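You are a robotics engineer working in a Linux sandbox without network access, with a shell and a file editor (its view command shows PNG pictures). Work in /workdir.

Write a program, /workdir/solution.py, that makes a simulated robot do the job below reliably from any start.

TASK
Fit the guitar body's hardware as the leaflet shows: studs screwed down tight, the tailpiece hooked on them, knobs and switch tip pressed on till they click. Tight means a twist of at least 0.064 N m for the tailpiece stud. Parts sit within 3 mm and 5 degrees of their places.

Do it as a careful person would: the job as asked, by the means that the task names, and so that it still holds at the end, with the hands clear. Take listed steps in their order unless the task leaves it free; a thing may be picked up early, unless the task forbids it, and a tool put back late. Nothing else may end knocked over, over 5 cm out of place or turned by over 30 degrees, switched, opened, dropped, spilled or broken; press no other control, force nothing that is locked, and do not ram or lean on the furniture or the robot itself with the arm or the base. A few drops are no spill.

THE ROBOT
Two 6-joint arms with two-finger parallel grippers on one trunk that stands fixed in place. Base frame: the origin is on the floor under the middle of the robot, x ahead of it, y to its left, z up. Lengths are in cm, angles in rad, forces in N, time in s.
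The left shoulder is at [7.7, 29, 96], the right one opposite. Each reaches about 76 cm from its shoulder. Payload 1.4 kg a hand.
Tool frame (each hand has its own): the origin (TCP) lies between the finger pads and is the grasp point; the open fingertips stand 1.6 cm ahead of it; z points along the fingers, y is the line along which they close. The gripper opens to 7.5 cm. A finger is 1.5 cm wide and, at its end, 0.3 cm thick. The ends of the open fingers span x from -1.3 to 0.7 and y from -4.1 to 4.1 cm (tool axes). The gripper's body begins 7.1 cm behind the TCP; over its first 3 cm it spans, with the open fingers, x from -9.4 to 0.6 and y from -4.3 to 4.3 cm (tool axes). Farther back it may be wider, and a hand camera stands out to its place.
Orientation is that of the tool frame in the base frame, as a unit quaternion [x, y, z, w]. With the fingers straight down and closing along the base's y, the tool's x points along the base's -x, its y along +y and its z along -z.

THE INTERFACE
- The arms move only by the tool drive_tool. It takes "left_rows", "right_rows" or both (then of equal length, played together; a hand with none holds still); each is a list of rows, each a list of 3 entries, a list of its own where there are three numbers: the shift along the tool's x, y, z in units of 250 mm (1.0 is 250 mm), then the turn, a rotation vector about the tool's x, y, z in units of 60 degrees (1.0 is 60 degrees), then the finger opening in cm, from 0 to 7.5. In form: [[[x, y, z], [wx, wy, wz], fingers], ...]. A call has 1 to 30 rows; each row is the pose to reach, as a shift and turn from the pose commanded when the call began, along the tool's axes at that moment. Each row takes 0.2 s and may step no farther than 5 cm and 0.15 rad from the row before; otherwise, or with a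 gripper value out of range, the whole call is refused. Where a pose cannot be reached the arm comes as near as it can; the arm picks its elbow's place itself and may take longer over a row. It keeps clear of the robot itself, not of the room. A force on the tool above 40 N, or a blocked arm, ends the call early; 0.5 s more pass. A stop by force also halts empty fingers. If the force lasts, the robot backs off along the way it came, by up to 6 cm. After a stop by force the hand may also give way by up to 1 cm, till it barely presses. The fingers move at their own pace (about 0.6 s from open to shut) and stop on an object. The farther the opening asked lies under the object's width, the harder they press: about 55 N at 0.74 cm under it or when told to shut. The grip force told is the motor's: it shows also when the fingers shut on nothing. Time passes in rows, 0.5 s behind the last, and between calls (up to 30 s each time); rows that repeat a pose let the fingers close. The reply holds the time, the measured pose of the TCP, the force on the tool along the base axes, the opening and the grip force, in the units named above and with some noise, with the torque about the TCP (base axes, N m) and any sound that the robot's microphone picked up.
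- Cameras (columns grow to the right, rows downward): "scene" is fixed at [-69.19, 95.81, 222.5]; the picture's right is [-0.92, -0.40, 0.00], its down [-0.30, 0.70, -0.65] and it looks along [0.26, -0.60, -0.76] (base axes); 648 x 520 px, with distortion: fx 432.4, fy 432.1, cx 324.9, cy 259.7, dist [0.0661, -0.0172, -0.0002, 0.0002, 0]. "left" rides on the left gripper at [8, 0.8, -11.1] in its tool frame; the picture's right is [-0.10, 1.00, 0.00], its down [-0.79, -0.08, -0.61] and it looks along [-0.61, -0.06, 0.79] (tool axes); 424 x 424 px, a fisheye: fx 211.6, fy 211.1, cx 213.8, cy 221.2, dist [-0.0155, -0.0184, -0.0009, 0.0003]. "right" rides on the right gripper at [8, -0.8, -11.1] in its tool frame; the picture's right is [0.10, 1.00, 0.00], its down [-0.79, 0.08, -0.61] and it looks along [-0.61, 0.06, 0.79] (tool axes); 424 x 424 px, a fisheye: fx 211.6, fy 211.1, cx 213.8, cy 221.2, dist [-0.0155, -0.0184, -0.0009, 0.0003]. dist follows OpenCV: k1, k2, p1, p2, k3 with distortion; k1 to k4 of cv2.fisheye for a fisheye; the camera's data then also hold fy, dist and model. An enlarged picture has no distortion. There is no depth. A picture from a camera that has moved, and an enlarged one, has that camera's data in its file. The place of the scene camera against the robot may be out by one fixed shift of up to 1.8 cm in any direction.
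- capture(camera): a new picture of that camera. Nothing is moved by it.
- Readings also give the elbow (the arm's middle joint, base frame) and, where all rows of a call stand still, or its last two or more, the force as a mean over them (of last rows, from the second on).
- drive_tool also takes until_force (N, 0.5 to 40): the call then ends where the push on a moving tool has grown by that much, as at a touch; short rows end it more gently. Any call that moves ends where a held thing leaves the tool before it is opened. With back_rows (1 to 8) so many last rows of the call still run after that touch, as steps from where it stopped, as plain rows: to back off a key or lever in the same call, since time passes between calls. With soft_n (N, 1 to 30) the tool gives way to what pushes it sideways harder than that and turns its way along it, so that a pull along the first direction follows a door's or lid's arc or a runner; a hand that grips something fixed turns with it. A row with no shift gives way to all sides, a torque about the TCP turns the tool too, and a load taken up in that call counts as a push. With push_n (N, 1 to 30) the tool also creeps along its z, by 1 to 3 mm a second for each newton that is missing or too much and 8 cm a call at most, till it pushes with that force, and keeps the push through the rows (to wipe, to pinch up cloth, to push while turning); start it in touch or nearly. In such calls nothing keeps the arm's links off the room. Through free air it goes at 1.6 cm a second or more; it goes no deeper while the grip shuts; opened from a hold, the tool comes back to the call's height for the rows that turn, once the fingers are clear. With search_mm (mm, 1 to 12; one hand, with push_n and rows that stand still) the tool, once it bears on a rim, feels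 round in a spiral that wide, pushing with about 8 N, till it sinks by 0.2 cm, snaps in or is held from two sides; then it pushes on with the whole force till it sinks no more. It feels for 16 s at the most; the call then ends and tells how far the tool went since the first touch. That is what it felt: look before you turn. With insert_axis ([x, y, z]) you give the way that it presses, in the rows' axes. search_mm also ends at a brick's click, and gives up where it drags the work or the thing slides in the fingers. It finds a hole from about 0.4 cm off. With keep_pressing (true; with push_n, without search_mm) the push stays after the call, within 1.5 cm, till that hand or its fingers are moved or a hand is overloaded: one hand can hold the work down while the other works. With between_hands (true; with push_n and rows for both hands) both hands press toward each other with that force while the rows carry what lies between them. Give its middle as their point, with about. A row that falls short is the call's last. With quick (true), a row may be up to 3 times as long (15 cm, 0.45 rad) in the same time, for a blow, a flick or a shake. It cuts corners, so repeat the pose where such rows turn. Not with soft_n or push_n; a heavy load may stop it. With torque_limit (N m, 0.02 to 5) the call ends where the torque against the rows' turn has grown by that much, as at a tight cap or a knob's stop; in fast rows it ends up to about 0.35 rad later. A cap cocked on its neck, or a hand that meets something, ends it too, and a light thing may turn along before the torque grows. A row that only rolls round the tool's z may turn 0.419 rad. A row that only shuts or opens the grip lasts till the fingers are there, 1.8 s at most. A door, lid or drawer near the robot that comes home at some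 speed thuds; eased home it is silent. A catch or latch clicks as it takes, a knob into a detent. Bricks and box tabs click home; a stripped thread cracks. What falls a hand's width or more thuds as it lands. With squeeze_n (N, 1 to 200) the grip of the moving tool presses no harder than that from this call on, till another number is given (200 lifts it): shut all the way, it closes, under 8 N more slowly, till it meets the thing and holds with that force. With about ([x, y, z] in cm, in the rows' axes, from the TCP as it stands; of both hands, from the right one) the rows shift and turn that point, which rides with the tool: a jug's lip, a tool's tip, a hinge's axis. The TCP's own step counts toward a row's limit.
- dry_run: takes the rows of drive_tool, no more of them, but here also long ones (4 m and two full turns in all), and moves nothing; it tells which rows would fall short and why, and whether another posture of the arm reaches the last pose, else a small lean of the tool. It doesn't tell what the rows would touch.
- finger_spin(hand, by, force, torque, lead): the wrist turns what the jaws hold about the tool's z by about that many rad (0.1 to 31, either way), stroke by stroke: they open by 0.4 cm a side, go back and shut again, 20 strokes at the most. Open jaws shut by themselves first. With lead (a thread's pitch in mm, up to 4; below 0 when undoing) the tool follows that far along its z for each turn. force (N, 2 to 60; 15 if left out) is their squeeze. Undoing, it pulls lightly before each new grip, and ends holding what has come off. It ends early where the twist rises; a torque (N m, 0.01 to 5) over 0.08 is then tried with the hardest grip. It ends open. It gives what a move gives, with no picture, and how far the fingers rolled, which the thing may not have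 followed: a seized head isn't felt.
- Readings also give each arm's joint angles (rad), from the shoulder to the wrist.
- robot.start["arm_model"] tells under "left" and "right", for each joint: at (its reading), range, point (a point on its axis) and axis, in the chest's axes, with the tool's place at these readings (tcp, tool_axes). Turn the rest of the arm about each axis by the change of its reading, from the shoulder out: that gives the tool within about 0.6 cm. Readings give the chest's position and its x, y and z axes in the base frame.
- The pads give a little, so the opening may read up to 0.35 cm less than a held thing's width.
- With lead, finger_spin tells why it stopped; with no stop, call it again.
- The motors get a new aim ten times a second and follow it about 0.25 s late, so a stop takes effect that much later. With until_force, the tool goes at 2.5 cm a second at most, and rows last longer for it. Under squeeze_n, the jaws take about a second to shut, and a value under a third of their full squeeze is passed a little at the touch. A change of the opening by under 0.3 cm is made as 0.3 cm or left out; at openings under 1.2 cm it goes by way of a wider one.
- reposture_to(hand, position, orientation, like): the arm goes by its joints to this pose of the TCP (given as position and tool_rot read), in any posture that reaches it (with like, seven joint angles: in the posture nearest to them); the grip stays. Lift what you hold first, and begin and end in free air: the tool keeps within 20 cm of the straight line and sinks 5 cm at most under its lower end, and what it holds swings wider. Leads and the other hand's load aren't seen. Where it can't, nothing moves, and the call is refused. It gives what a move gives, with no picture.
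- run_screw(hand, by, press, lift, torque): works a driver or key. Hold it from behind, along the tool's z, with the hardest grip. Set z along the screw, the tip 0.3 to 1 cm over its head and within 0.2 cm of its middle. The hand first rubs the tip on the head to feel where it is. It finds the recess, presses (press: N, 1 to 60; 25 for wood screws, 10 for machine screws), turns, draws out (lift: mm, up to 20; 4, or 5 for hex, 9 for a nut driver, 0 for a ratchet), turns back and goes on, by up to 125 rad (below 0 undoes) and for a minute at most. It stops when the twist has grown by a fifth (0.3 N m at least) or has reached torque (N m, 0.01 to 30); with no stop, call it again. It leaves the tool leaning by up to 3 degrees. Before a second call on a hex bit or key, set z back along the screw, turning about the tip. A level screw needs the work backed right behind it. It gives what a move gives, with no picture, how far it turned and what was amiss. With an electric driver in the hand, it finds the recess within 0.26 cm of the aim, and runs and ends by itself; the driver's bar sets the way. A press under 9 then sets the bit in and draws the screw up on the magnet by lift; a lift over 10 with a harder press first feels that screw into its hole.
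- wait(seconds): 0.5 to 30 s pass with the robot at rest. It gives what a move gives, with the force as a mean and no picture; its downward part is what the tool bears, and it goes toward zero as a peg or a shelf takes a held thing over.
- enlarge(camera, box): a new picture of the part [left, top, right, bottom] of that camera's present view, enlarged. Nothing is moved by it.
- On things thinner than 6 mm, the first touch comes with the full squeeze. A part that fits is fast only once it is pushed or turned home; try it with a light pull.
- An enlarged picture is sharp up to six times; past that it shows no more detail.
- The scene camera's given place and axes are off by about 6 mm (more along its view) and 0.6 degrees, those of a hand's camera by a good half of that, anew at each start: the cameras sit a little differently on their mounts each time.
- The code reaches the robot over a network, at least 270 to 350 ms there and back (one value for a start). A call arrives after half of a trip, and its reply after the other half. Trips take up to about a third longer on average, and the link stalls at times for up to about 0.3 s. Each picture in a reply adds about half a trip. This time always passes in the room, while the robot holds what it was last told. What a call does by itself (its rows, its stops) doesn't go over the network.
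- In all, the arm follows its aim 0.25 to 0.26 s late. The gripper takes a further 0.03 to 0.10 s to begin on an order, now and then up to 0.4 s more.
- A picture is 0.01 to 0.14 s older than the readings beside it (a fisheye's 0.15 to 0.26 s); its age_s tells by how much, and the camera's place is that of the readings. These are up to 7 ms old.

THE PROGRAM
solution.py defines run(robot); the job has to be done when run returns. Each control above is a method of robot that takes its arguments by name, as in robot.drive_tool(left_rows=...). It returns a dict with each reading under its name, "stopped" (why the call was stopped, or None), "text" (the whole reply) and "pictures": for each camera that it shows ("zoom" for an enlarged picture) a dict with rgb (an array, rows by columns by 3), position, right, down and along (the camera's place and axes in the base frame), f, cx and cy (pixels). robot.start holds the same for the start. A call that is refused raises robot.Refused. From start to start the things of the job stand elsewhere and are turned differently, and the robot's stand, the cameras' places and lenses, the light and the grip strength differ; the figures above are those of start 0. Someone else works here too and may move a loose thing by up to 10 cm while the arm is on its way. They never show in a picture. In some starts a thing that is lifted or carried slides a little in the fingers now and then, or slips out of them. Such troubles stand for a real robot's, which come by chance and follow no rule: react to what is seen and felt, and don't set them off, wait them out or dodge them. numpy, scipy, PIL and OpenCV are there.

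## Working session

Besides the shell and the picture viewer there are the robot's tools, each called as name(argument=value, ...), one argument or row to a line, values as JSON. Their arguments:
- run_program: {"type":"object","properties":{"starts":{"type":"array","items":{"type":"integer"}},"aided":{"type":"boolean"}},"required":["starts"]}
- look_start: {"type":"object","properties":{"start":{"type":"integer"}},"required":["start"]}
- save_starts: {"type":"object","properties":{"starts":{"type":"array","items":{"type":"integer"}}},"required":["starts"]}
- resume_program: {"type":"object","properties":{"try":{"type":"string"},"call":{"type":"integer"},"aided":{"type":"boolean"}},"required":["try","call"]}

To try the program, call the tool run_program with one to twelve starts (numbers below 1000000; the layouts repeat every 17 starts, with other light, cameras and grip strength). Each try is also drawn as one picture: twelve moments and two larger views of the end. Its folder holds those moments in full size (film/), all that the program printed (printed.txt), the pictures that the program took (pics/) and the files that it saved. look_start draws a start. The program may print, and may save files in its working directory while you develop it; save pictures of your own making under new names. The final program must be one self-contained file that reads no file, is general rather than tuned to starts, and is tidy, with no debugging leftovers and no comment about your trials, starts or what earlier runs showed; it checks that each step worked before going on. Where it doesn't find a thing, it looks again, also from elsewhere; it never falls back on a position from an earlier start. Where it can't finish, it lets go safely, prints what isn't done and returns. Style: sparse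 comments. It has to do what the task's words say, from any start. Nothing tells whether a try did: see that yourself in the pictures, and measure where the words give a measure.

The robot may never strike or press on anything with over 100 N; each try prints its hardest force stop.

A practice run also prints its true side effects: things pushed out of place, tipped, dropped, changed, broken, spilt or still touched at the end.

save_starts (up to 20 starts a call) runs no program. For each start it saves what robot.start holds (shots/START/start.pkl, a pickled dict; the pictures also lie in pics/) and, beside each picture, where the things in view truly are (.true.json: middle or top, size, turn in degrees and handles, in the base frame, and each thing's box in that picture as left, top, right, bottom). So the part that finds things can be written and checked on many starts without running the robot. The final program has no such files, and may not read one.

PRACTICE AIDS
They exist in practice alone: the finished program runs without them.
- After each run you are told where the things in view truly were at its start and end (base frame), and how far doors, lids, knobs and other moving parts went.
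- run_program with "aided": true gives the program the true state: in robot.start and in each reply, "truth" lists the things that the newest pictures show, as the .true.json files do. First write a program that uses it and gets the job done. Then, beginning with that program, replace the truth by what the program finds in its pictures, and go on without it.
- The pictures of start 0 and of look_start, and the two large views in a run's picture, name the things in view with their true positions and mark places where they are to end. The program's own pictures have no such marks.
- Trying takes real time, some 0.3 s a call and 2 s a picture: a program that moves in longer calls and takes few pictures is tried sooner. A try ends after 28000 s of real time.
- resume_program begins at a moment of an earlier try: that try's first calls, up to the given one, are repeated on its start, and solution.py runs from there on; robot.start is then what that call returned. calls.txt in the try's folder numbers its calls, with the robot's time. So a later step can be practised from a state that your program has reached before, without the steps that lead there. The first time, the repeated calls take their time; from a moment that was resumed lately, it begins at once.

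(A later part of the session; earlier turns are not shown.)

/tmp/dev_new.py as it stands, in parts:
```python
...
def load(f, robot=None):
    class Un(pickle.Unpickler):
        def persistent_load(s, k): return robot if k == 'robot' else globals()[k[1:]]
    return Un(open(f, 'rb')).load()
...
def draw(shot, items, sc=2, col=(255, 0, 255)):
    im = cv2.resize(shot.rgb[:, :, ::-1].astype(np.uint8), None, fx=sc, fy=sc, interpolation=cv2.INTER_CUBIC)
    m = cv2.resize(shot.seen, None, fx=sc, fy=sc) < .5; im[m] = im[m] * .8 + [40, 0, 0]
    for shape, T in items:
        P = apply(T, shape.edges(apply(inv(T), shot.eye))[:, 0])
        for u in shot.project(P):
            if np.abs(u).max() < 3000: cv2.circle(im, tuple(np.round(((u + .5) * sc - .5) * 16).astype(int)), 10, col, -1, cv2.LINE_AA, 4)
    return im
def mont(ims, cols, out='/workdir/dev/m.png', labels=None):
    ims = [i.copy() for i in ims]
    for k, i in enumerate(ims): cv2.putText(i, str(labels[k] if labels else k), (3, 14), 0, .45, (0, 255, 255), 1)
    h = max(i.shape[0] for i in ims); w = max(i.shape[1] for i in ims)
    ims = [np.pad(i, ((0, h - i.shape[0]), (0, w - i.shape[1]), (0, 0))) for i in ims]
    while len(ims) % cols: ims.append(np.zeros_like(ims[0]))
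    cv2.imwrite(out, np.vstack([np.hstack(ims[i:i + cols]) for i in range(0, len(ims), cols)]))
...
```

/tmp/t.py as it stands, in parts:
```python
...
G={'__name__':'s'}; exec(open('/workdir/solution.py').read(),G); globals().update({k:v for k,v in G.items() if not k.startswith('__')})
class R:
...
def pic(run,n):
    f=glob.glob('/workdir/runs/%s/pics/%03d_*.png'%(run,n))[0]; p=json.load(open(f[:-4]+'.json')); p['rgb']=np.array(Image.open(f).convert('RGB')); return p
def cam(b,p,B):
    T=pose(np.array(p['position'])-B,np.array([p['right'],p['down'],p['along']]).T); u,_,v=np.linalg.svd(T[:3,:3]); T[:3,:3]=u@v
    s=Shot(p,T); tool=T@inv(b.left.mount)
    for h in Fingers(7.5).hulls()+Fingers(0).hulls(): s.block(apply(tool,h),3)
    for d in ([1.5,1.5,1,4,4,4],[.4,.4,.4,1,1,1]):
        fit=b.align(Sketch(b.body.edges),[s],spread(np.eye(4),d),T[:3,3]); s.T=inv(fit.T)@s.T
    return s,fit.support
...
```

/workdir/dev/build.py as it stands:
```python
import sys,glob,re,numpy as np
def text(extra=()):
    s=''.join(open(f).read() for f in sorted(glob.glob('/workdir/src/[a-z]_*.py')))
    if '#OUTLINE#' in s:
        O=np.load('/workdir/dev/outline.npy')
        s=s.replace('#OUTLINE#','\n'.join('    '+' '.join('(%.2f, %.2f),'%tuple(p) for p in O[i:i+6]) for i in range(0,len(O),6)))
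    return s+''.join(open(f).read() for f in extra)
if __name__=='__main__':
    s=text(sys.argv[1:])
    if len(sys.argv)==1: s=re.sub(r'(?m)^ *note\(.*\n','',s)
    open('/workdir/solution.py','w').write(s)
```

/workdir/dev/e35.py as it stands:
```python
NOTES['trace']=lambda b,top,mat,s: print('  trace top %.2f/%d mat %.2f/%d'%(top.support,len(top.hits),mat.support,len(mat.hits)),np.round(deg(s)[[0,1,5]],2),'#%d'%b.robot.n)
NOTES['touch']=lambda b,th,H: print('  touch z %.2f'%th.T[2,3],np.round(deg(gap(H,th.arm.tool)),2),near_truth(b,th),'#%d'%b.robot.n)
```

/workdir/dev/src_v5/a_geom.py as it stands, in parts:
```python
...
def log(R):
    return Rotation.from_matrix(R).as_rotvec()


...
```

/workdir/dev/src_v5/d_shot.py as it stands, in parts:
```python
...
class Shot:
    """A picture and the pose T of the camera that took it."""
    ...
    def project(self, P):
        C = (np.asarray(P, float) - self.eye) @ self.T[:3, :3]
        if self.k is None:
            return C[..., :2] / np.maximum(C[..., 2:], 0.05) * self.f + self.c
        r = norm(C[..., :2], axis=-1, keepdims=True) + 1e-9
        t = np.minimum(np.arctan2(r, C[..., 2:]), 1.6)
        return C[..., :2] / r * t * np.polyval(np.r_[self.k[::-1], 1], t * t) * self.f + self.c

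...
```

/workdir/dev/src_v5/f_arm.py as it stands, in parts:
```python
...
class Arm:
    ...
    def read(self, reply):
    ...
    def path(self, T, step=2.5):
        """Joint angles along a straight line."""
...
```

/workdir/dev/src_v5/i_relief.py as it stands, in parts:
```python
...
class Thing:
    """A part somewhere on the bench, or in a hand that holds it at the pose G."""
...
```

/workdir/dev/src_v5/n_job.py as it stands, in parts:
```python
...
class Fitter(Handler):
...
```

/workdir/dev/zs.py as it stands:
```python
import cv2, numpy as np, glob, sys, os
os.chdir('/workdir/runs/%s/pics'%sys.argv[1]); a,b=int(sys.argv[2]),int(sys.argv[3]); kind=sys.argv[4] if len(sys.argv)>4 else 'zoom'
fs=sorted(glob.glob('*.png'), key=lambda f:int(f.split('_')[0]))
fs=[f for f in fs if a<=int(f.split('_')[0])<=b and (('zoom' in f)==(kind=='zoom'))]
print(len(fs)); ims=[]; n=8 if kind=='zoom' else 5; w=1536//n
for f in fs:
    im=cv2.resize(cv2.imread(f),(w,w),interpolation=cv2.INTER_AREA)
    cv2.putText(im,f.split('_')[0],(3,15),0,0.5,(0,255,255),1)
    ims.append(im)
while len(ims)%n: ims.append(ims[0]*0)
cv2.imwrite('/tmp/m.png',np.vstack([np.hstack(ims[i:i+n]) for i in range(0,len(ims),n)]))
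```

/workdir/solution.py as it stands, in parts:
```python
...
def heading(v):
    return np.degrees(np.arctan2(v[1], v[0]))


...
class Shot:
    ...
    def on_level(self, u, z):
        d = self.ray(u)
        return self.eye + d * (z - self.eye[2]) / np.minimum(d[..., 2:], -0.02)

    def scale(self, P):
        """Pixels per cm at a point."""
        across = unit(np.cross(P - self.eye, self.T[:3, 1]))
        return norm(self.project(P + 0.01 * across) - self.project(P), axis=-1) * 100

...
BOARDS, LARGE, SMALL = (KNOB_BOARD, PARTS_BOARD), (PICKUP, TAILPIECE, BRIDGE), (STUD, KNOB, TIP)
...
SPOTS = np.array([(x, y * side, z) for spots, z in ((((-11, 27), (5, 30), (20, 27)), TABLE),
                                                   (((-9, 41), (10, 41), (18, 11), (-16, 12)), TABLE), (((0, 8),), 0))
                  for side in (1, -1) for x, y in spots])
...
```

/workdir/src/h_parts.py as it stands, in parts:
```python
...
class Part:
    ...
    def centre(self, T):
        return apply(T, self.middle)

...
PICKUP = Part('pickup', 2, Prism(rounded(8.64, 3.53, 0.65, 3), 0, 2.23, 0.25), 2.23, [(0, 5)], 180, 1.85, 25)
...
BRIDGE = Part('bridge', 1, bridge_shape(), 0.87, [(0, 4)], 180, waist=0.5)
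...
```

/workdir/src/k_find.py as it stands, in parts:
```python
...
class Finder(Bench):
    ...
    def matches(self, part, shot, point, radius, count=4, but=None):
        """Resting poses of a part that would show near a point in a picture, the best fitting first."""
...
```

```bash
cd /workdir; cat > /tmp/t4.py <<'E'
exec(open('/tmp/t.py').read().split("if __name__")[0])
b=Fitter(R()); b.lost=8; b.dropped={BRIDGE}
for k in (0,1):
    t=Thing(PICKUP,b.seats[k].goal,1.5); t.fitted=True; b.things.append(t)
run='080_start122'; B=np.array([34.5,3.05,78.4])
import os
print([os.path.basename(f) for f in sorted(glob.glob('/workdir/runs/%s/pics/*.png'%run)) if 286<=int(os.path.basename(f)[:3])<=305])
for z in [int(os.path.basename(f)[:3]) for f in sorted(glob.glob('/workdir/runs/%s/pics/*zoom*.png'%run)) if 286<=int(os.path.basename(f)[:3])<=296]:
    w=z
    while not glob.glob('/workdir/runs/%s/pics/%03d_[lr]*.png'%(run,w)): w-=1
    s,sup=cam(b,pic(run,w),B); close=Shot(pic(run,z),s.T)
    t0=time.time(); f=b.matches(BRIDGE,close,np.array([0,4.2,.87]),3.8,7)
    print(w,z,'%.2f'%sup,[(round(float(x[0]),2),np.round(BRIDGE.centre(x[1]),1),np.round(x[1][:3,2],1)) for x in f[:5]],'%.1fs'%(time.time()-t0))
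    c=close.project(BRIDGE.centre(f[0][1])).astype(int)
    for x in (None,f[0],f[1]):
        im=draw(close,[(BRIDGE.shape,x[1])] if x else [],3); u=np.clip(c*3-300,0,424*3-600); G['IMS'].append(('%d %.2f'%(z,x[0] if x else 0),im[u[1]:u[1]+600,u[0]:u[0]+600]))
mont([i[1] for i in G['IMS']],3,'/tmp/m.png',[i[0] for i in G['IMS']])
E
python3 /tmp/t4.py
```

```text
['294_left.png', '295_zoom.png', '298_left.png', '299_zoom.png', '301_left.png', '303_left.png', '304_zoom.png']
294 295 0.56 [(0.25, array([3.7, 2.2, 0.7]), array([-0.1,  1. ,  0.1])), (0.23, array([3.6, 1.8, 0.7]), array([ 0.1, -1. , -0.1])), (0.15, array([3.8, 2.1, 1.4]), array([-0.1,  1. ,  0.1])), (0.14, array([3.9, 2.1, 1.1]), array([-0.1,  1. ,  0.1])), (0.09, array([2.4, 1.9, 1.8]), array([-0.1,  1. ,  0.1]))] 0.8s
```

View /tmp/m.png

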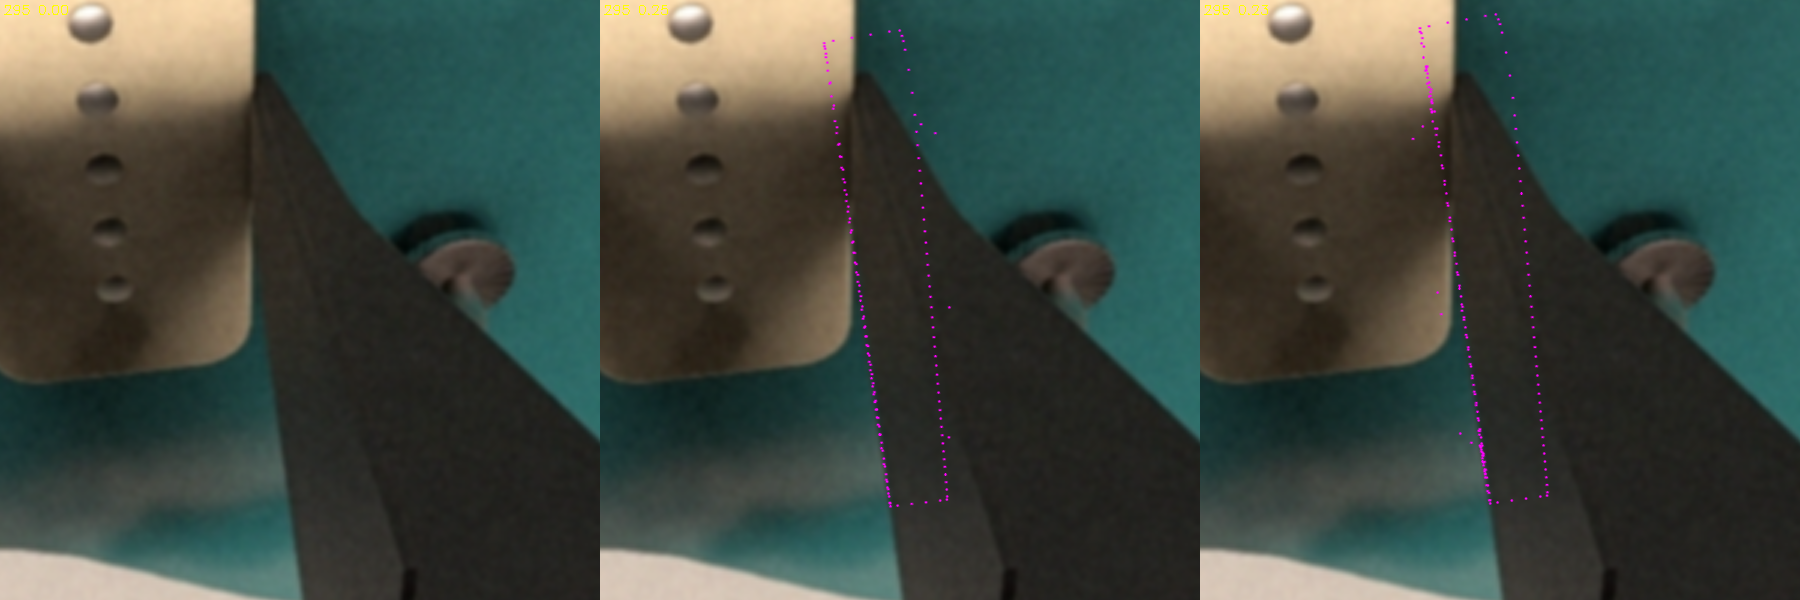

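```bash
cd /workdir; cat > /tmp/t4.py <<'E'
exec(open('/tmp/t.py').read().split("if __name__")[0])
b=Fitter(R()); b.lost=8; b.dropped={BRIDGE}
for k in (0,1):
    t=Thing(PICKUP,b.seats[k].goal,1.5); t.fitted=True; b.things.append(t)
B=np.array([34.5,3.05,78.4]); st,L=load('/workdir/runs/080_start122/log.pkl')
for z in (288,291,294):
    s,sup=cam(b,list(L[z-2][2]['pictures'].values())[0],B); close=Shot(L[z-1][2]['pictures']['zoom'],s.T)
    t0=time.time(); f=b.matches(BRIDGE,close,np.array([0,4.2,.87]),3.8,7)
    print(z,'%.2f'%sup,[(round(float(x[0]),2),np.round(BRIDGE.centre(x[1]),1),np.round(x[1][:3,2],1)) for x in f[:5]],'%.1fs'%(time.time()-t0))
    c=close.project(BRIDGE.centre(f[0][1])).astype(int)
    for x in (None,f[0],f[1]):
        im=draw(close,[(BRIDGE.shape,x[1])] if x else [],3); u=np.clip(c*3-300,0,424*3-600); G['IMS'].append(('%d %.2f'%(z,x[0] if x else 0),im[u[1]:u[1]+600,u[0]:u[0]+600]))
mont([i[1] for i in G['IMS']],3,'/tmp/m.png',[i[0] for i in G['IMS']])
E
python3 /tmp/t4.py
```

```text
288 0.60 [(0.56, array([-2.6,  6.1,  0.7]), array([ 0.2, -1. , -0. ])), (0.49, array([-2.7,  6.4,  0.7]), array([-0.2,  1. ,  0. ])), (0.38, array([-3.3,  6.2,  0.6]), array([-0., -0.,  1.])), (0.38, array([-1.3,  6.4,  0.7]), array([ 0.2, -1. ,  0. ])), (0.37, array([-3. ,  6.2,  1.2]), array([-0. , -0.7,  0.7]))] 0.6s
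291 0.71 [(0.4, array([-2.8,  6.6,  0.6]), array([-0.,  0.,  1.])), (0.31, array([0.4, 1.4, 0.6]), array([-0.,  0.,  1.])), (0.29, array([0.3, 1. , 0.7]), array([-0. , -1. ,  0.1])), (0.26, array([-2.8,  6.9,  0.7]), array([ 0.3, -1. ,  0. ])), (0.24, array([0.5, 1.6, 0.6]), array([-0.,  0.,  1.]))] 0.8s
294 0.64 [(0.49, array([-3.2,  6.3,  0.7]), array([-0.2,  1. ,  0. ])), (0.41, array([-3.4,  6.2,  0.6]), array([0., 0., 1.])), (0.37, array([-3.4,  6.2,  0.7]), array([-0.1,  0.2,  1. ])), (0.35, array([-3.4,  6.2,  0.9]), array([-0.1,  0.3,  0.9])), (0.32, array([-2.9,  6.6,  0.7]), array([ 0.3, -0.9, -0. ]))] 0.8s
```

View /tmp/m.png

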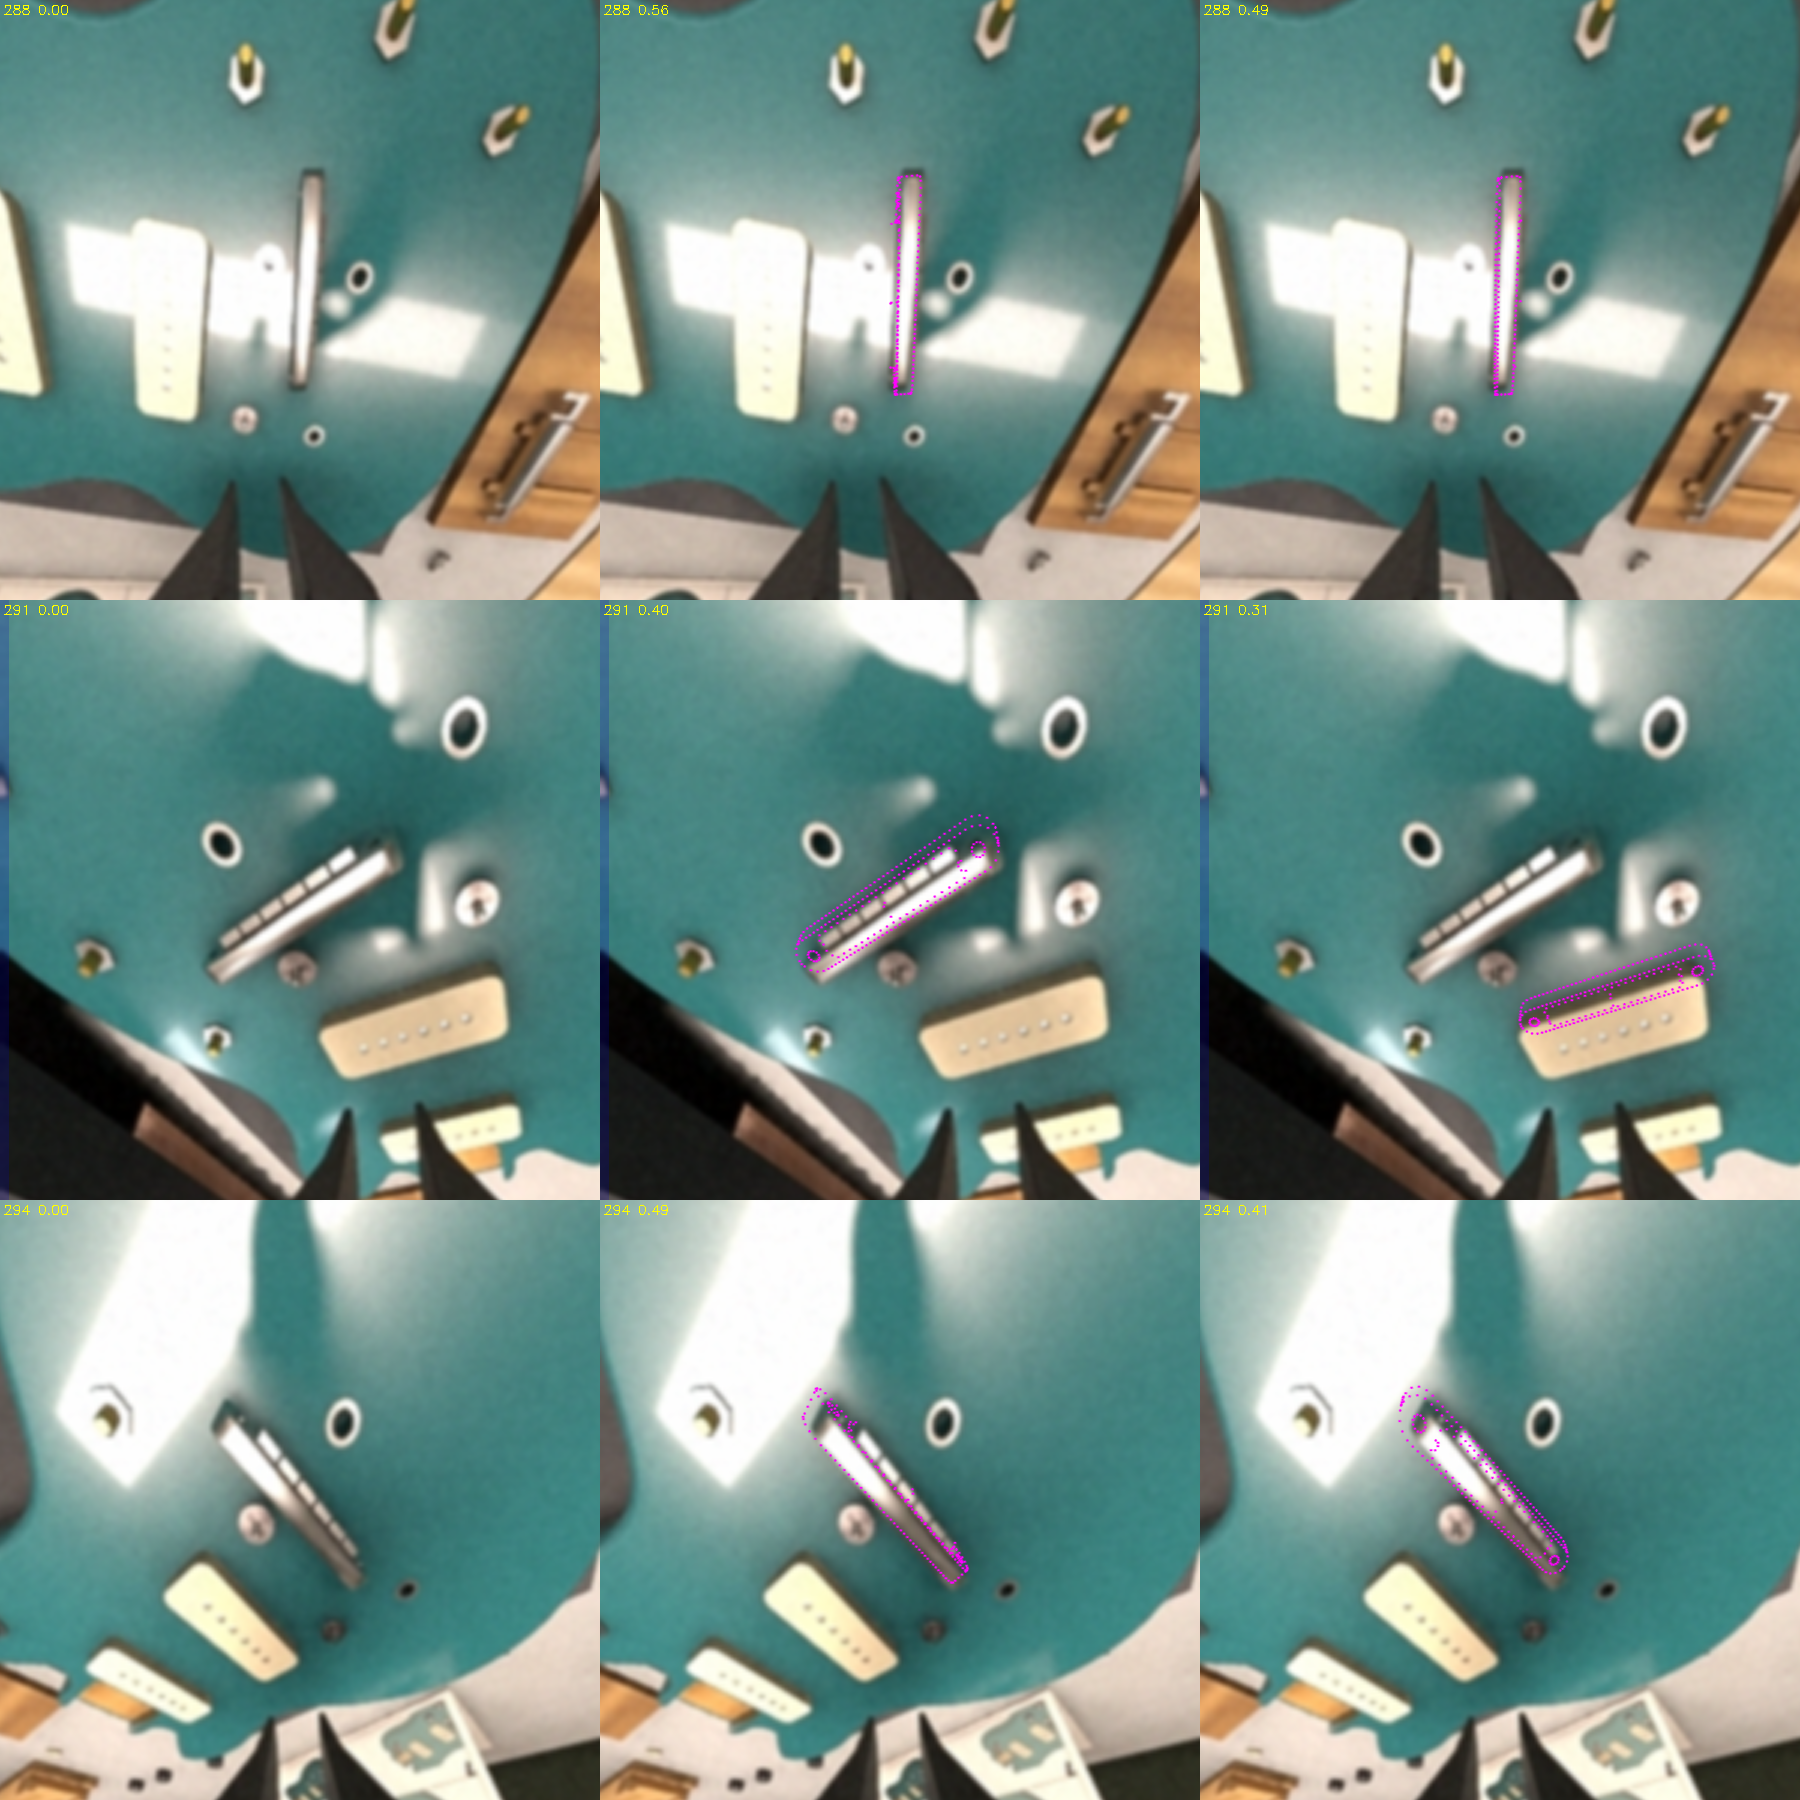

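```bash
cd /workdir; rm -rf dev/src_side; cp -r src dev/src_side; rm -rf src; cp -r dev/src_v5 src; python3 dev/build.py; cmp solution.py dev/final_v5.py && echo same; cmp solution.py runs/083_start135/solution.py && echo same as last run; python3 dev/lint.py
```

```text
same
same as last run
unused def run
```

run_program(
  starts=[136,137,139],
)

```text
start 136: the program ran to its end; ended at 1657 s after 901 calls; force stops 0; side effects: none; picture: runs/085_start136/film.png
truly, at the start (base frame, cm): soapbar pickup middle [58.9, -27.5, 75.1], turned -95.0 degrees; soapbar pickup middle [61.4, -33.4, 75.1], turned 89.0 degrees; tailpiece middle [58.6, 30.5, 77.0], turned -89.0 degrees; bridge middle [58.6, 35.8, 76.9], turned -89.0 degrees; tailpiece stud middle [34.5, 29.4, 74.6], turned 113.0 degrees; control knob middle [45.4, -26.2, 75.8], turned 41.0 degrees; control knob middle [74.2, -24.2, 74.8], turned -144.0 degrees; control knob middle [39.5, -32.6, 75.8], turned -110.0 degrees; switch tip middle [40.7, -26.5, 75.4], turned 64.0 degrees; knob board middle [39.4, -26.4, 74.8], turned -99.0 degrees; guitar body middle [49.5, 3.0, 77.3], turned -90.0 degrees; parts board middle [52.1, 33.2, 75.1], turned -89.0 degrees
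truly, at the end (base frame, cm): soapbar pickup middle [49.5, -6.2, 78.3], turned -90.0 degrees; soapbar pickup middle [49.5, 2.6, 78.3], turned 90.0 degrees; tailpiece middle [49.5, 11.9, 79.1], turned -90.0 degrees; bridge middle [49.5, 7.2, 79.7], turned -90.0 degrees; tailpiece stud middle [53.6, 11.8, 78.6], turned 77.0 degrees; tailpiece stud middle [45.4, 11.8, 78.6], turned -79.0 degrees; control knob middle [38.3, 10.4, 79.5], turned 33.0 degrees; control knob middle [39.9, 15.8, 79.5], turned -70.0 degrees; control knob middle [40.3, 5.2, 79.5], turned -66.0 degrees; switch tip middle [40.5, -9.5, 80.1], turned 127.0 degrees; purple power lead middle [38.7, 57.5, 74.3]; bass ukulele neck middle [39.0, -64.5, 75.4], turned -90.0 degrees; purple power plug middle [48.5, 53.5, 74.6], turned -90.0 degrees; purple power plug middle [48.5, 61.5, 74.6], turned -90.0 degrees; knob board middle [39.4, -26.4, 74.8], turned -99.0 degrees; orange patch plug middle [48.6, 68.5, 74.7], turned -90.0 degrees
All the hardware is fitted.

start 137: the program ran to its end; ended at 1689 s after 894 calls; force stops 0; side effects: none; picture: runs/085_start137/film.png
truly, at the start (base frame, cm): soapbar pickup middle [63.1, -24.6, 75.1], turned 21.0 degrees; soapbar pickup middle [50.7, -27.2, 75.1], turned 137.0 degrees; tailpiece middle [41.5, 24.1, 77.0], turned -90.0 degrees; bridge middle [41.5, 29.5, 76.9], turned -90.0 degrees; tailpiece stud middle [26.8, 34.4, 74.6], turned -17.0 degrees; control knob middle [20.1, -29.7, 75.8], turned -39.0 degrees; control knob middle [30.0, -36.2, 75.4], turned 64.0 degrees; control knob middle [41.1, -28.6, 74.8], turned -173.0 degrees; guitar body middle [34.5, -2.0, 77.3], turned -90.0 degrees; parts board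 middle [35.0, 27.0, 75.1], turned -90.0 degrees; knob board middle [23.4, -29.4, 74.8], turned -89.0 degrees; bass ukulele neck middle [24.0, -69.5, 75.4], turned -90.0 degrees; leaflet middle [69.3, 4.1, 87.3], turned -94.0 degrees; purple power plug middle [33.5, 48.5, 74.6], turned -90.0 degrees
truly, at the end (base frame, cm): soapbar pickup middle [34.5, -2.4, 78.3], turned 90.0 degrees; soapbar pickup middle [34.5, -11.2, 78.3], turned 90.0 degrees; tailpiece middle [34.5, 6.9, 79.1], turned -90.0 degrees; bridge middle [34.5, 2.2, 79.7], turned -90.0 degrees; tailpiece stud middle [38.6, 6.8, 78.6], turned 43.0 degrees; tailpiece stud middle [30.4, 6.8, 78.6], turned 20.0 degrees; control knob middle [25.3, 0.2, 79.5], turned -39.0 degrees; control knob middle [23.3, 5.4, 79.5], turned -76.0 degrees; control knob middle [24.9, 10.8, 79.5], turned -98.0 degrees; switch tip middle [25.5, -14.5, 80.1], turned 143.0 degrees; purple power lead middle [23.7, 52.5, 74.3]; purple power plug middle [33.5, 48.5, 74.6], turned -90.0 degrees; purple power plug middle [33.5, 56.5, 74.6], turned -90.0 degrees; orange patch plug middle [33.6, 63.5, 74.7], turned -90.0 degrees; bass ukulele neck middle [24.0, -69.5, 75.4], turned -90.0 degrees; knob board middle [23.4, -29.4, 74.8], turned -89.0 degrees
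Trying again: the pickup slid in the fingers
Trying again: the knob is gone
All the hardware is fitted.

start 139: the program ran to its end; ended at 1329 s after 574 calls; force stops 0; side effects: none; picture: runs/085_start139/film.png
truly, at the start (base frame, cm): soapbar pickup middle [38.5, -21.5, 75.1], turned -47.0 degrees; soapbar pickup middle [40.2, -29.3, 75.1], turned 94.0 degrees; tailpiece middle [38.4, 28.6, 77.0], turned -87.0 degrees; bridge middle [38.1, 33.9, 76.9], turned -87.0 degrees; tailpiece stud middle [49.9, 28.5, 74.6], turned -12.0 degrees; control knob middle [49.6, -36.4, 74.8], turned -123.0 degrees; control knob middle [50.2, -29.5, 74.8], turned 76.0 degrees; control knob middle [51.7, -19.1, 74.8], turned 104.0 degrees; switch tip middle [36.6, -34.2, 74.4], turned -30.0 degrees; knob board middle [26.5, -26.5, 74.8], turned -90.0 degrees; guitar body middle [34.5, 3.0, 77.3], turned -90.0 degrees; parts board middle [31.7, 31.0, 75.1], turned -87.0 degrees; leaflet middle [68.5, -7.3, 87.3], turned -82.0 degrees
truly, at the end (base frame, cm): soapbar pickup middle [34.5, -6.1, 78.3], turned -90.0 degrees; soapbar pickup middle [34.5, 2.6, 78.3], turned 90.0 degrees; tailpiece middle [38.4, 28.6, 77.0], turned -87.0 degrees; bridge middle [38.1, 33.9, 76.9], turned -87.0 degrees; tailpiece stud middle [38.6, 11.8, 78.6], turned 83.0 degrees; tailpiece stud middle [30.4, 11.8, 78.6], turned 48.0 degrees; control knob middle [49.6, -36.4, 74.8], turned -123.0 degrees; control knob middle [50.2, -29.5, 74.8], turned 76.0 degrees; control knob middle [51.7, -19.1, 74.8], turned 104.0 degrees; switch tip middle [36.6, -34.2, 74.4], turned -30.0 degrees; purple power lead middle [23.7, 57.5, 74.3]; purple power plug middle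 [33.5, 53.5, 74.6], turned -90.0 degrees; bass ukulele neck middle [24.0, -64.5, 75.4], turned -90.0 degrees; purple power plug middle [33.5, 61.5, 74.6], turned -90.0 degrees; parts board middle [31.7, 31.0, 75.1], turned -87.0 degrees; orange patch plug middle [33.6, 68.5, 74.7], turned -90.0 degrees
Trying again: the pickup is gone
Giving up: no tailpiece is to be seen
Not fitted: tailpiece, bridge, knob, knob, knob, switch tip
```

```bash
cd /workdir; python3 dev/zs.py 085_start139 0 110; cp /tmp/m.png /tmp/m1.png;  python3 dev/zs.py 085_start139 0 90 whole; ls runs/085_start139/pics/*.png | wc -l; ls runs/085_start139/pics/*.png | xargs -n1 basename | sort -n | tr '\n' ' '
```

```text
32
20
182
000_left.png 000_right.png 000_scene.png 005_left.png 008_left.png 009_zoom.png 010_zoom.png 012_left.png 016_left.png 018_left.png 021_left.png 024_left.png 025_zoom.png 026_zoom.png 027_zoom.png 029_zoom.png 030_zoom.png 033_left.png 034_zoom.png 035_zoom.png 036_zoom.png 037_zoom.png 039_zoom.png 040_zoom.png 041_zoom.png 042_zoom.png 043_zoom.png 045_zoom.png 047_left.png 048_zoom.png 050_zoom.png 056_right.png 058_right.png 059_zoom.png 060_zoom.png 063_right.png 066_right.png 068_right.png 071_right.png 073_right.png 074_zoom.png 076_zoom.png 077_zoom.png 080_right.png 081_zoom.png 082_zoom.png 083_zoom.png 084_zoom.png 085_zoom.png 086_zoom.png 088_zoom.png 089_zoom.png 092_right.png 094_right.png 097_right.png 100_right.png 102_right.png 108_left.png 110_left.png 113_left.png 115_left.png 119_right.png 120_zoom.png 124_right.png 125_zoom.png 136_zoom.png 138_right.png 139_zoom.png 144_right.png 145_zoom.png 165_right.png 166_zoom.png 169_right.png 170_zoom.png 173_right.png 175_right.png 176_zoom.png 178_right.png 179_zoom.png 182_right.png 183_zoom.png 185_right.png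 186_zoom.png 189_right.png 190_zoom.png 199_zoom.png 201_right.png 202_zoom.png 207_right.png 208_zoom.png 222_right.png 223_zoom.png 226_right.png 227_zoom.png 230_right.png 233_left.png 234_zoom.png 238_left.png 239_zoom.png 245_zoom.png 247_left.png 248_zoom.png 255_left.png 256_zoom.png 259_left.png 260_zoom.png 270_zoom.png 273_left.png 274_zoom.png 289_left.png 290_zoom.png 301_left.png 302_zoom.png 306_left.png 309_left.png 310_zoom.png 377_left.png 378_zoom.png 381_left.png 384_left.png 385_zoom.png 388_left.png 389_zoom.png 399_zoom.png 401_left.png 402_zoom.png 408_left.png 409_zoom.png 414_left.png 415_zoom.png 424_zoom.png 426_left.png 427_zoom.png 443_left.png 444_zoom.png 460_left.png 461_zoom.png 466_left.png 469_left.png 470_zoom.png 527_left.png 528_zoom.png 531_left.png 533_left.png 535_left.png 538_right.png 541_left.png 544_left.png 546_left.png 549_right.png 552_left.png 556_right.png 561_left.png 564_right.png 567_left.png 570_right.png 573_left.png 574_zoom.png 577_right.png 581_left.png 583_left.png 585_left.png 588_right.png 591_left.png 593_left.png 595_left.png 599_right.png 602_left.png 605_right.png 608_left.png 609_zoom.png 610_zoom.png 611_zoom.png 614_right.png 618_left.png 621_right.png 622_zoom.png 625_left.png 626_zoom.png 627_zoom.png 630_right.png 633_left.png 
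```

View /tmp/m1.png

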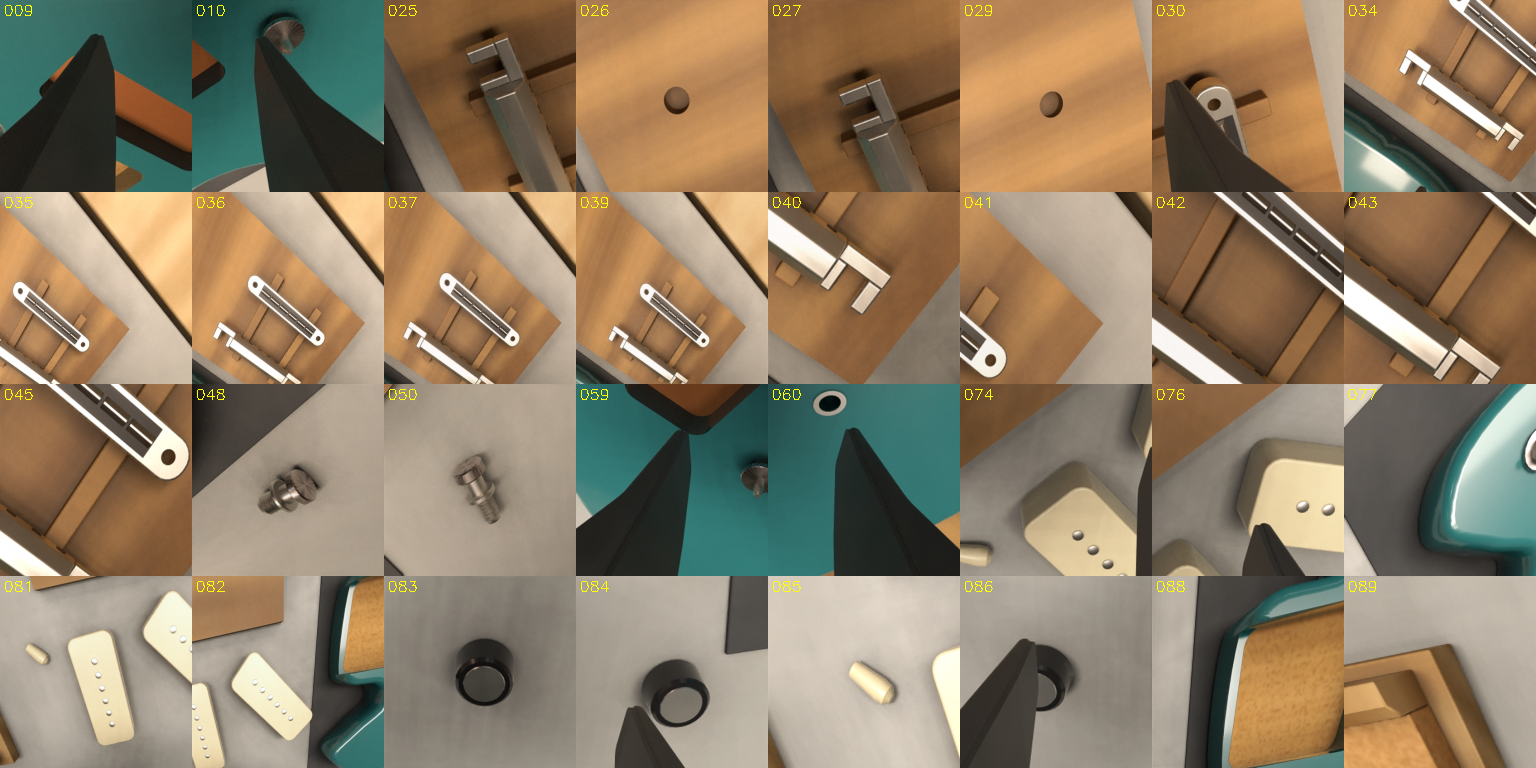

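View /tmp/m.png

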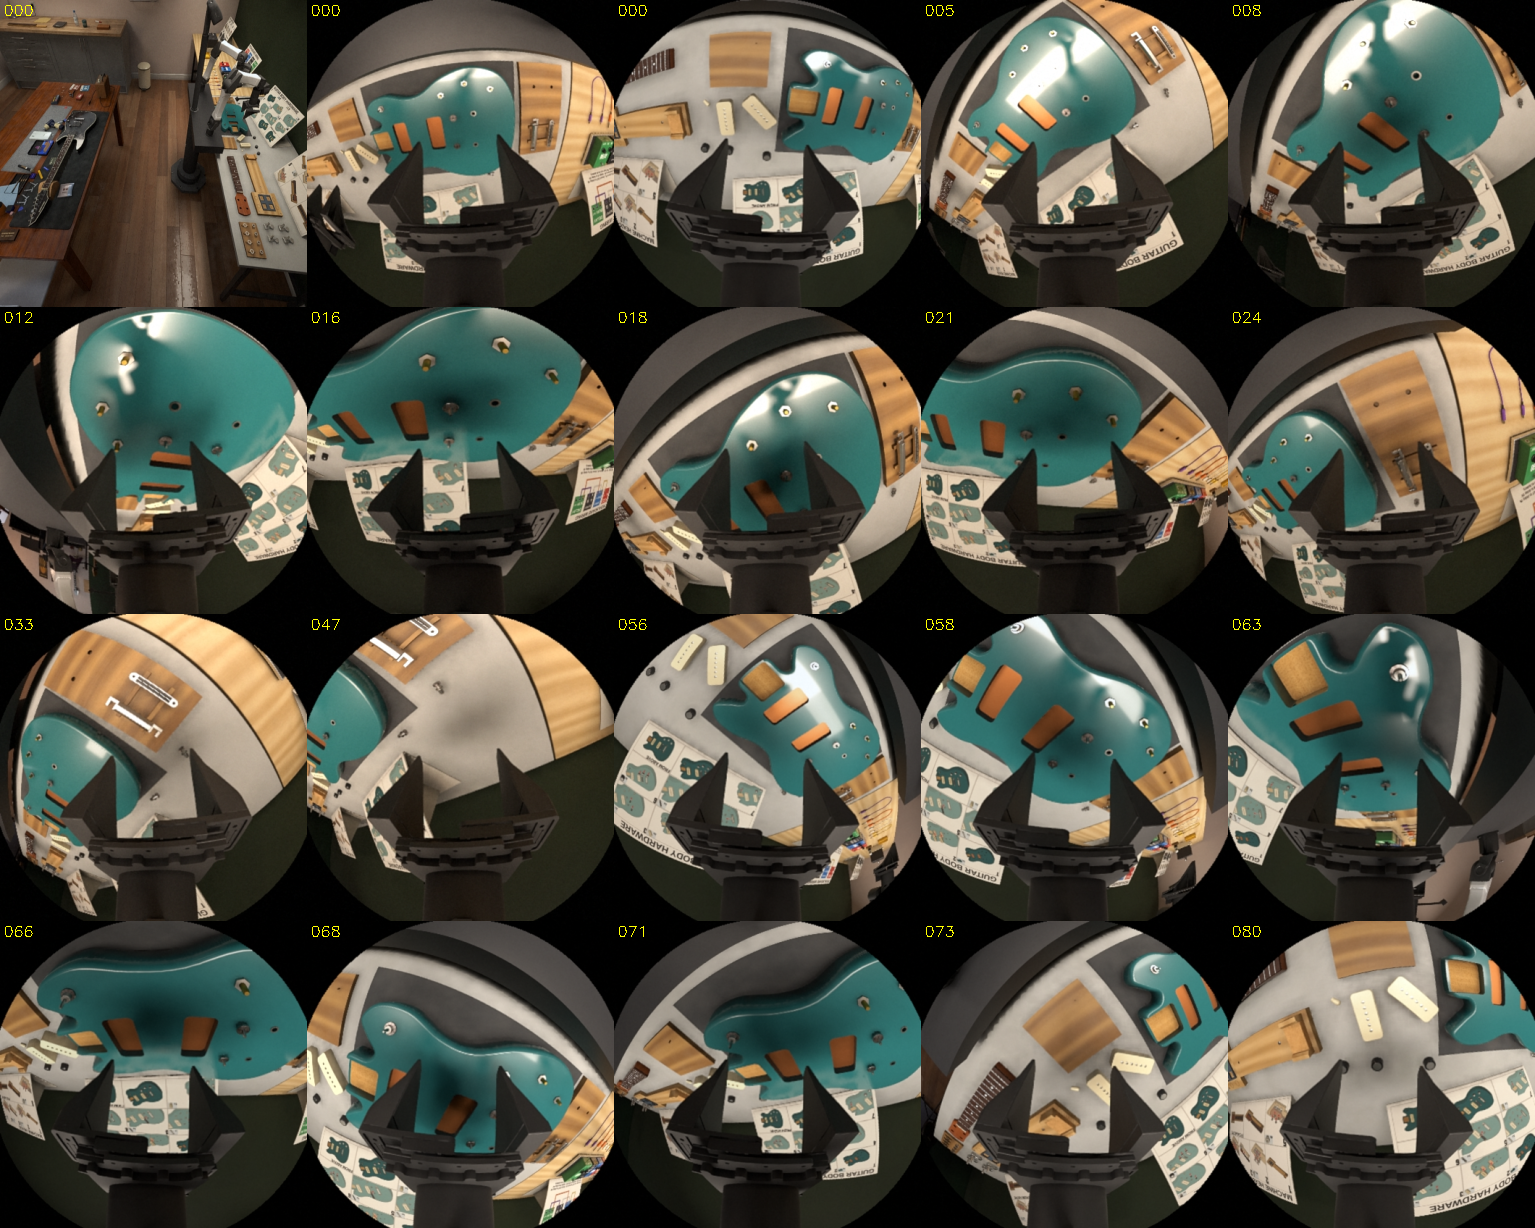

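```bash
cd /workdir; python3 dev/build.py dev/hz.py dev/e32.py dev/e35.py; cat > /tmp/t5.py <<'E'
exec(open('/tmp/t.py').read().split("if __name__")[0])
b=Fitter(R()); run='085_start139'; B=np.array([34.5,3.05,78.4])
for w,zs,spot in ((24,(25,26,27,29,30),SPOTS[0]),(33,(34,35,36,37,39,40,41,42,43,45),SPOTS[1])):
    s,sup=cam(b,pic(run,w),B); print('view',w,sup)
    for part in BOARDS:
        old=[t for t in b.things if t.part is part]
        score,T=b.matches(part,s,spot,13,4,*old)[0]; print(part.name,'%.2f'%score,np.round(part.centre(T),1),heading(T[:3,0]))
        if score>max([.55]+[t.score for t in old]): b.things=[t for t in b.things if t not in old]+[Thing(part,T,score)]
    for part in LARGE: print(part.name,[(round(float(x[0]),2),np.round(part.centre(x[1]),1)) for x in b.matches(part,s,spot,13,3) if x[0]>.3])
    for z in zs:
        close=Shot(pic(run,z),s.T); p=close.on_level(close.size/2,-1.5)
        out=[]
        for part in LARGE+SMALL:
            sc,T=b.matches(part,close,p,1.4)[0]; out.append('%s %.2f %s'%(part.name[:4],sc,np.round(part.centre(T),1)) if sc>.3 else '')
        print(z,np.round(p,1),'span %.1f'%(424/close.scale(p)),out)
E
python3 /tmp/t5.py;  python3 dev/zs.py 085_start139 529 640 whole; cp /tmp/m.png /tmp/m1.png; python3 dev/zs.py 085_start139 529 640; cp dev/final_v5.py solution.py
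```

```text
view 24 0.6986453796217093
knob board 0.22 [-13.1  28.   -3.9] 90.40554658565806
parts board 0.80 [-2.8 28.1 -3.6] 2.9379421495121534
pickup []
tailpiece []
bridge []
25 [ 0.7 24.4 -1.5] span 7.3 ['', 'tail 0.31 [ 2.  25.5 -1.4]', '', 'stud 0.30 [ 0.3 25.  -2.3]', '', '']
26 [-10.   25.   -1.5] span 6.4 ['', '', '', '', '', '']
27 [-0.8 25.4 -1.5] span 7.1 ['', '', '', 'stud 0.33 [ 0.3 25.  -2.3]', 'knob 0.31 [-0.4 25.4 -1.7]', '']
29 [-10.4  30.6  -1.5] span 6.9 ['', '', '', '', '', '']
30 [ 0.  32.  -1.5] span 6.5 ['', '', '', 'stud 0.31 [-0.5 30.7 -1.7]', '', '']
view 33 0.6800298522058993
knob board 0.25 [ 4.5 28.1 -3.9] 93.09256449671783
parts board 0.53 [-2.8 28.1 -3.6] 3.179588827735877
pickup [(0.41, array([ 4.7, 32.5,  1.1])), (0.39, array([ 4.3, 24. , -3.3])), (0.34, array([ 3.8, 24. , -3.3]))]
tailpiece [(0.62, array([ 3.8, 25.6, -1.4])), (0.4, array([ 3.8, 25.5, -2. ])), (0.39, array([ 3.8, 25.4, -1.4]))]
bridge [(0.54, array([ 3.5, 30.9, -1.5])), (0.41, array([ 3.5, 30.9, -2.2])), (0.38, array([ 3.9, 31. ,  0.6]))]
34 [ 2.  24.9 -1.5] span 14.0 ['', '', '', 'stud 0.31 [ 0.7 25.6 -2.3]', '', '']
35 [ 5.  35.3 -1.5] span 17.0 ['', '', '', '', '', '']
36 [ 2.2 32.5 -1.5] span 17.7 ['', '', 'brid 0.81 [ 3.5 31.  -1.6]', 'stud 0.61 [ 1.1 31.4 -2.2]', '', 'swit 0.43 [ 1.2 31.9 -2.4]']
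37 [ 2.2 32.3 -1.5] span 17.0 ['', '', 'brid 0.81 [ 3.5 30.9 -1.6]', 'stud 0.62 [ 1.1 31.4 -2.2]', '', 'swit 0.39 [ 1.2 31.9 -2.4]']
39 [ 1.5 32.6 -1.5] span 19.2 ['', '', '', 'stud 0.42 [ 1.3 31.5 -2.2]', '', 'swit 0.44 [ 1.2 31.9 -2.3]']
40 [ 8.3 25.8 -1.5] span 6.5 ['', '', '', 'stud 0.32 [ 7.8 25.4 -1.7]', '', '']
41 [ 7.4 34.7 -1.5] span 7.3 ['', '', '', '', '', 'swit 0.37 [ 7.7 34.9 -3.9]']
42 [ 3.2 28.6 -1.5] span 6.8 ['', '', '', '', '', '']
43 [ 5.5 27.4 -1.5] span 6.3 ['', '', '', '', '', '']
45 [ 5.8 29.1 -1.5] span 6.4 ['', '', '', 'stud 0.53 [ 5.7 30.5 -2.2]', '', '']
33
7
```

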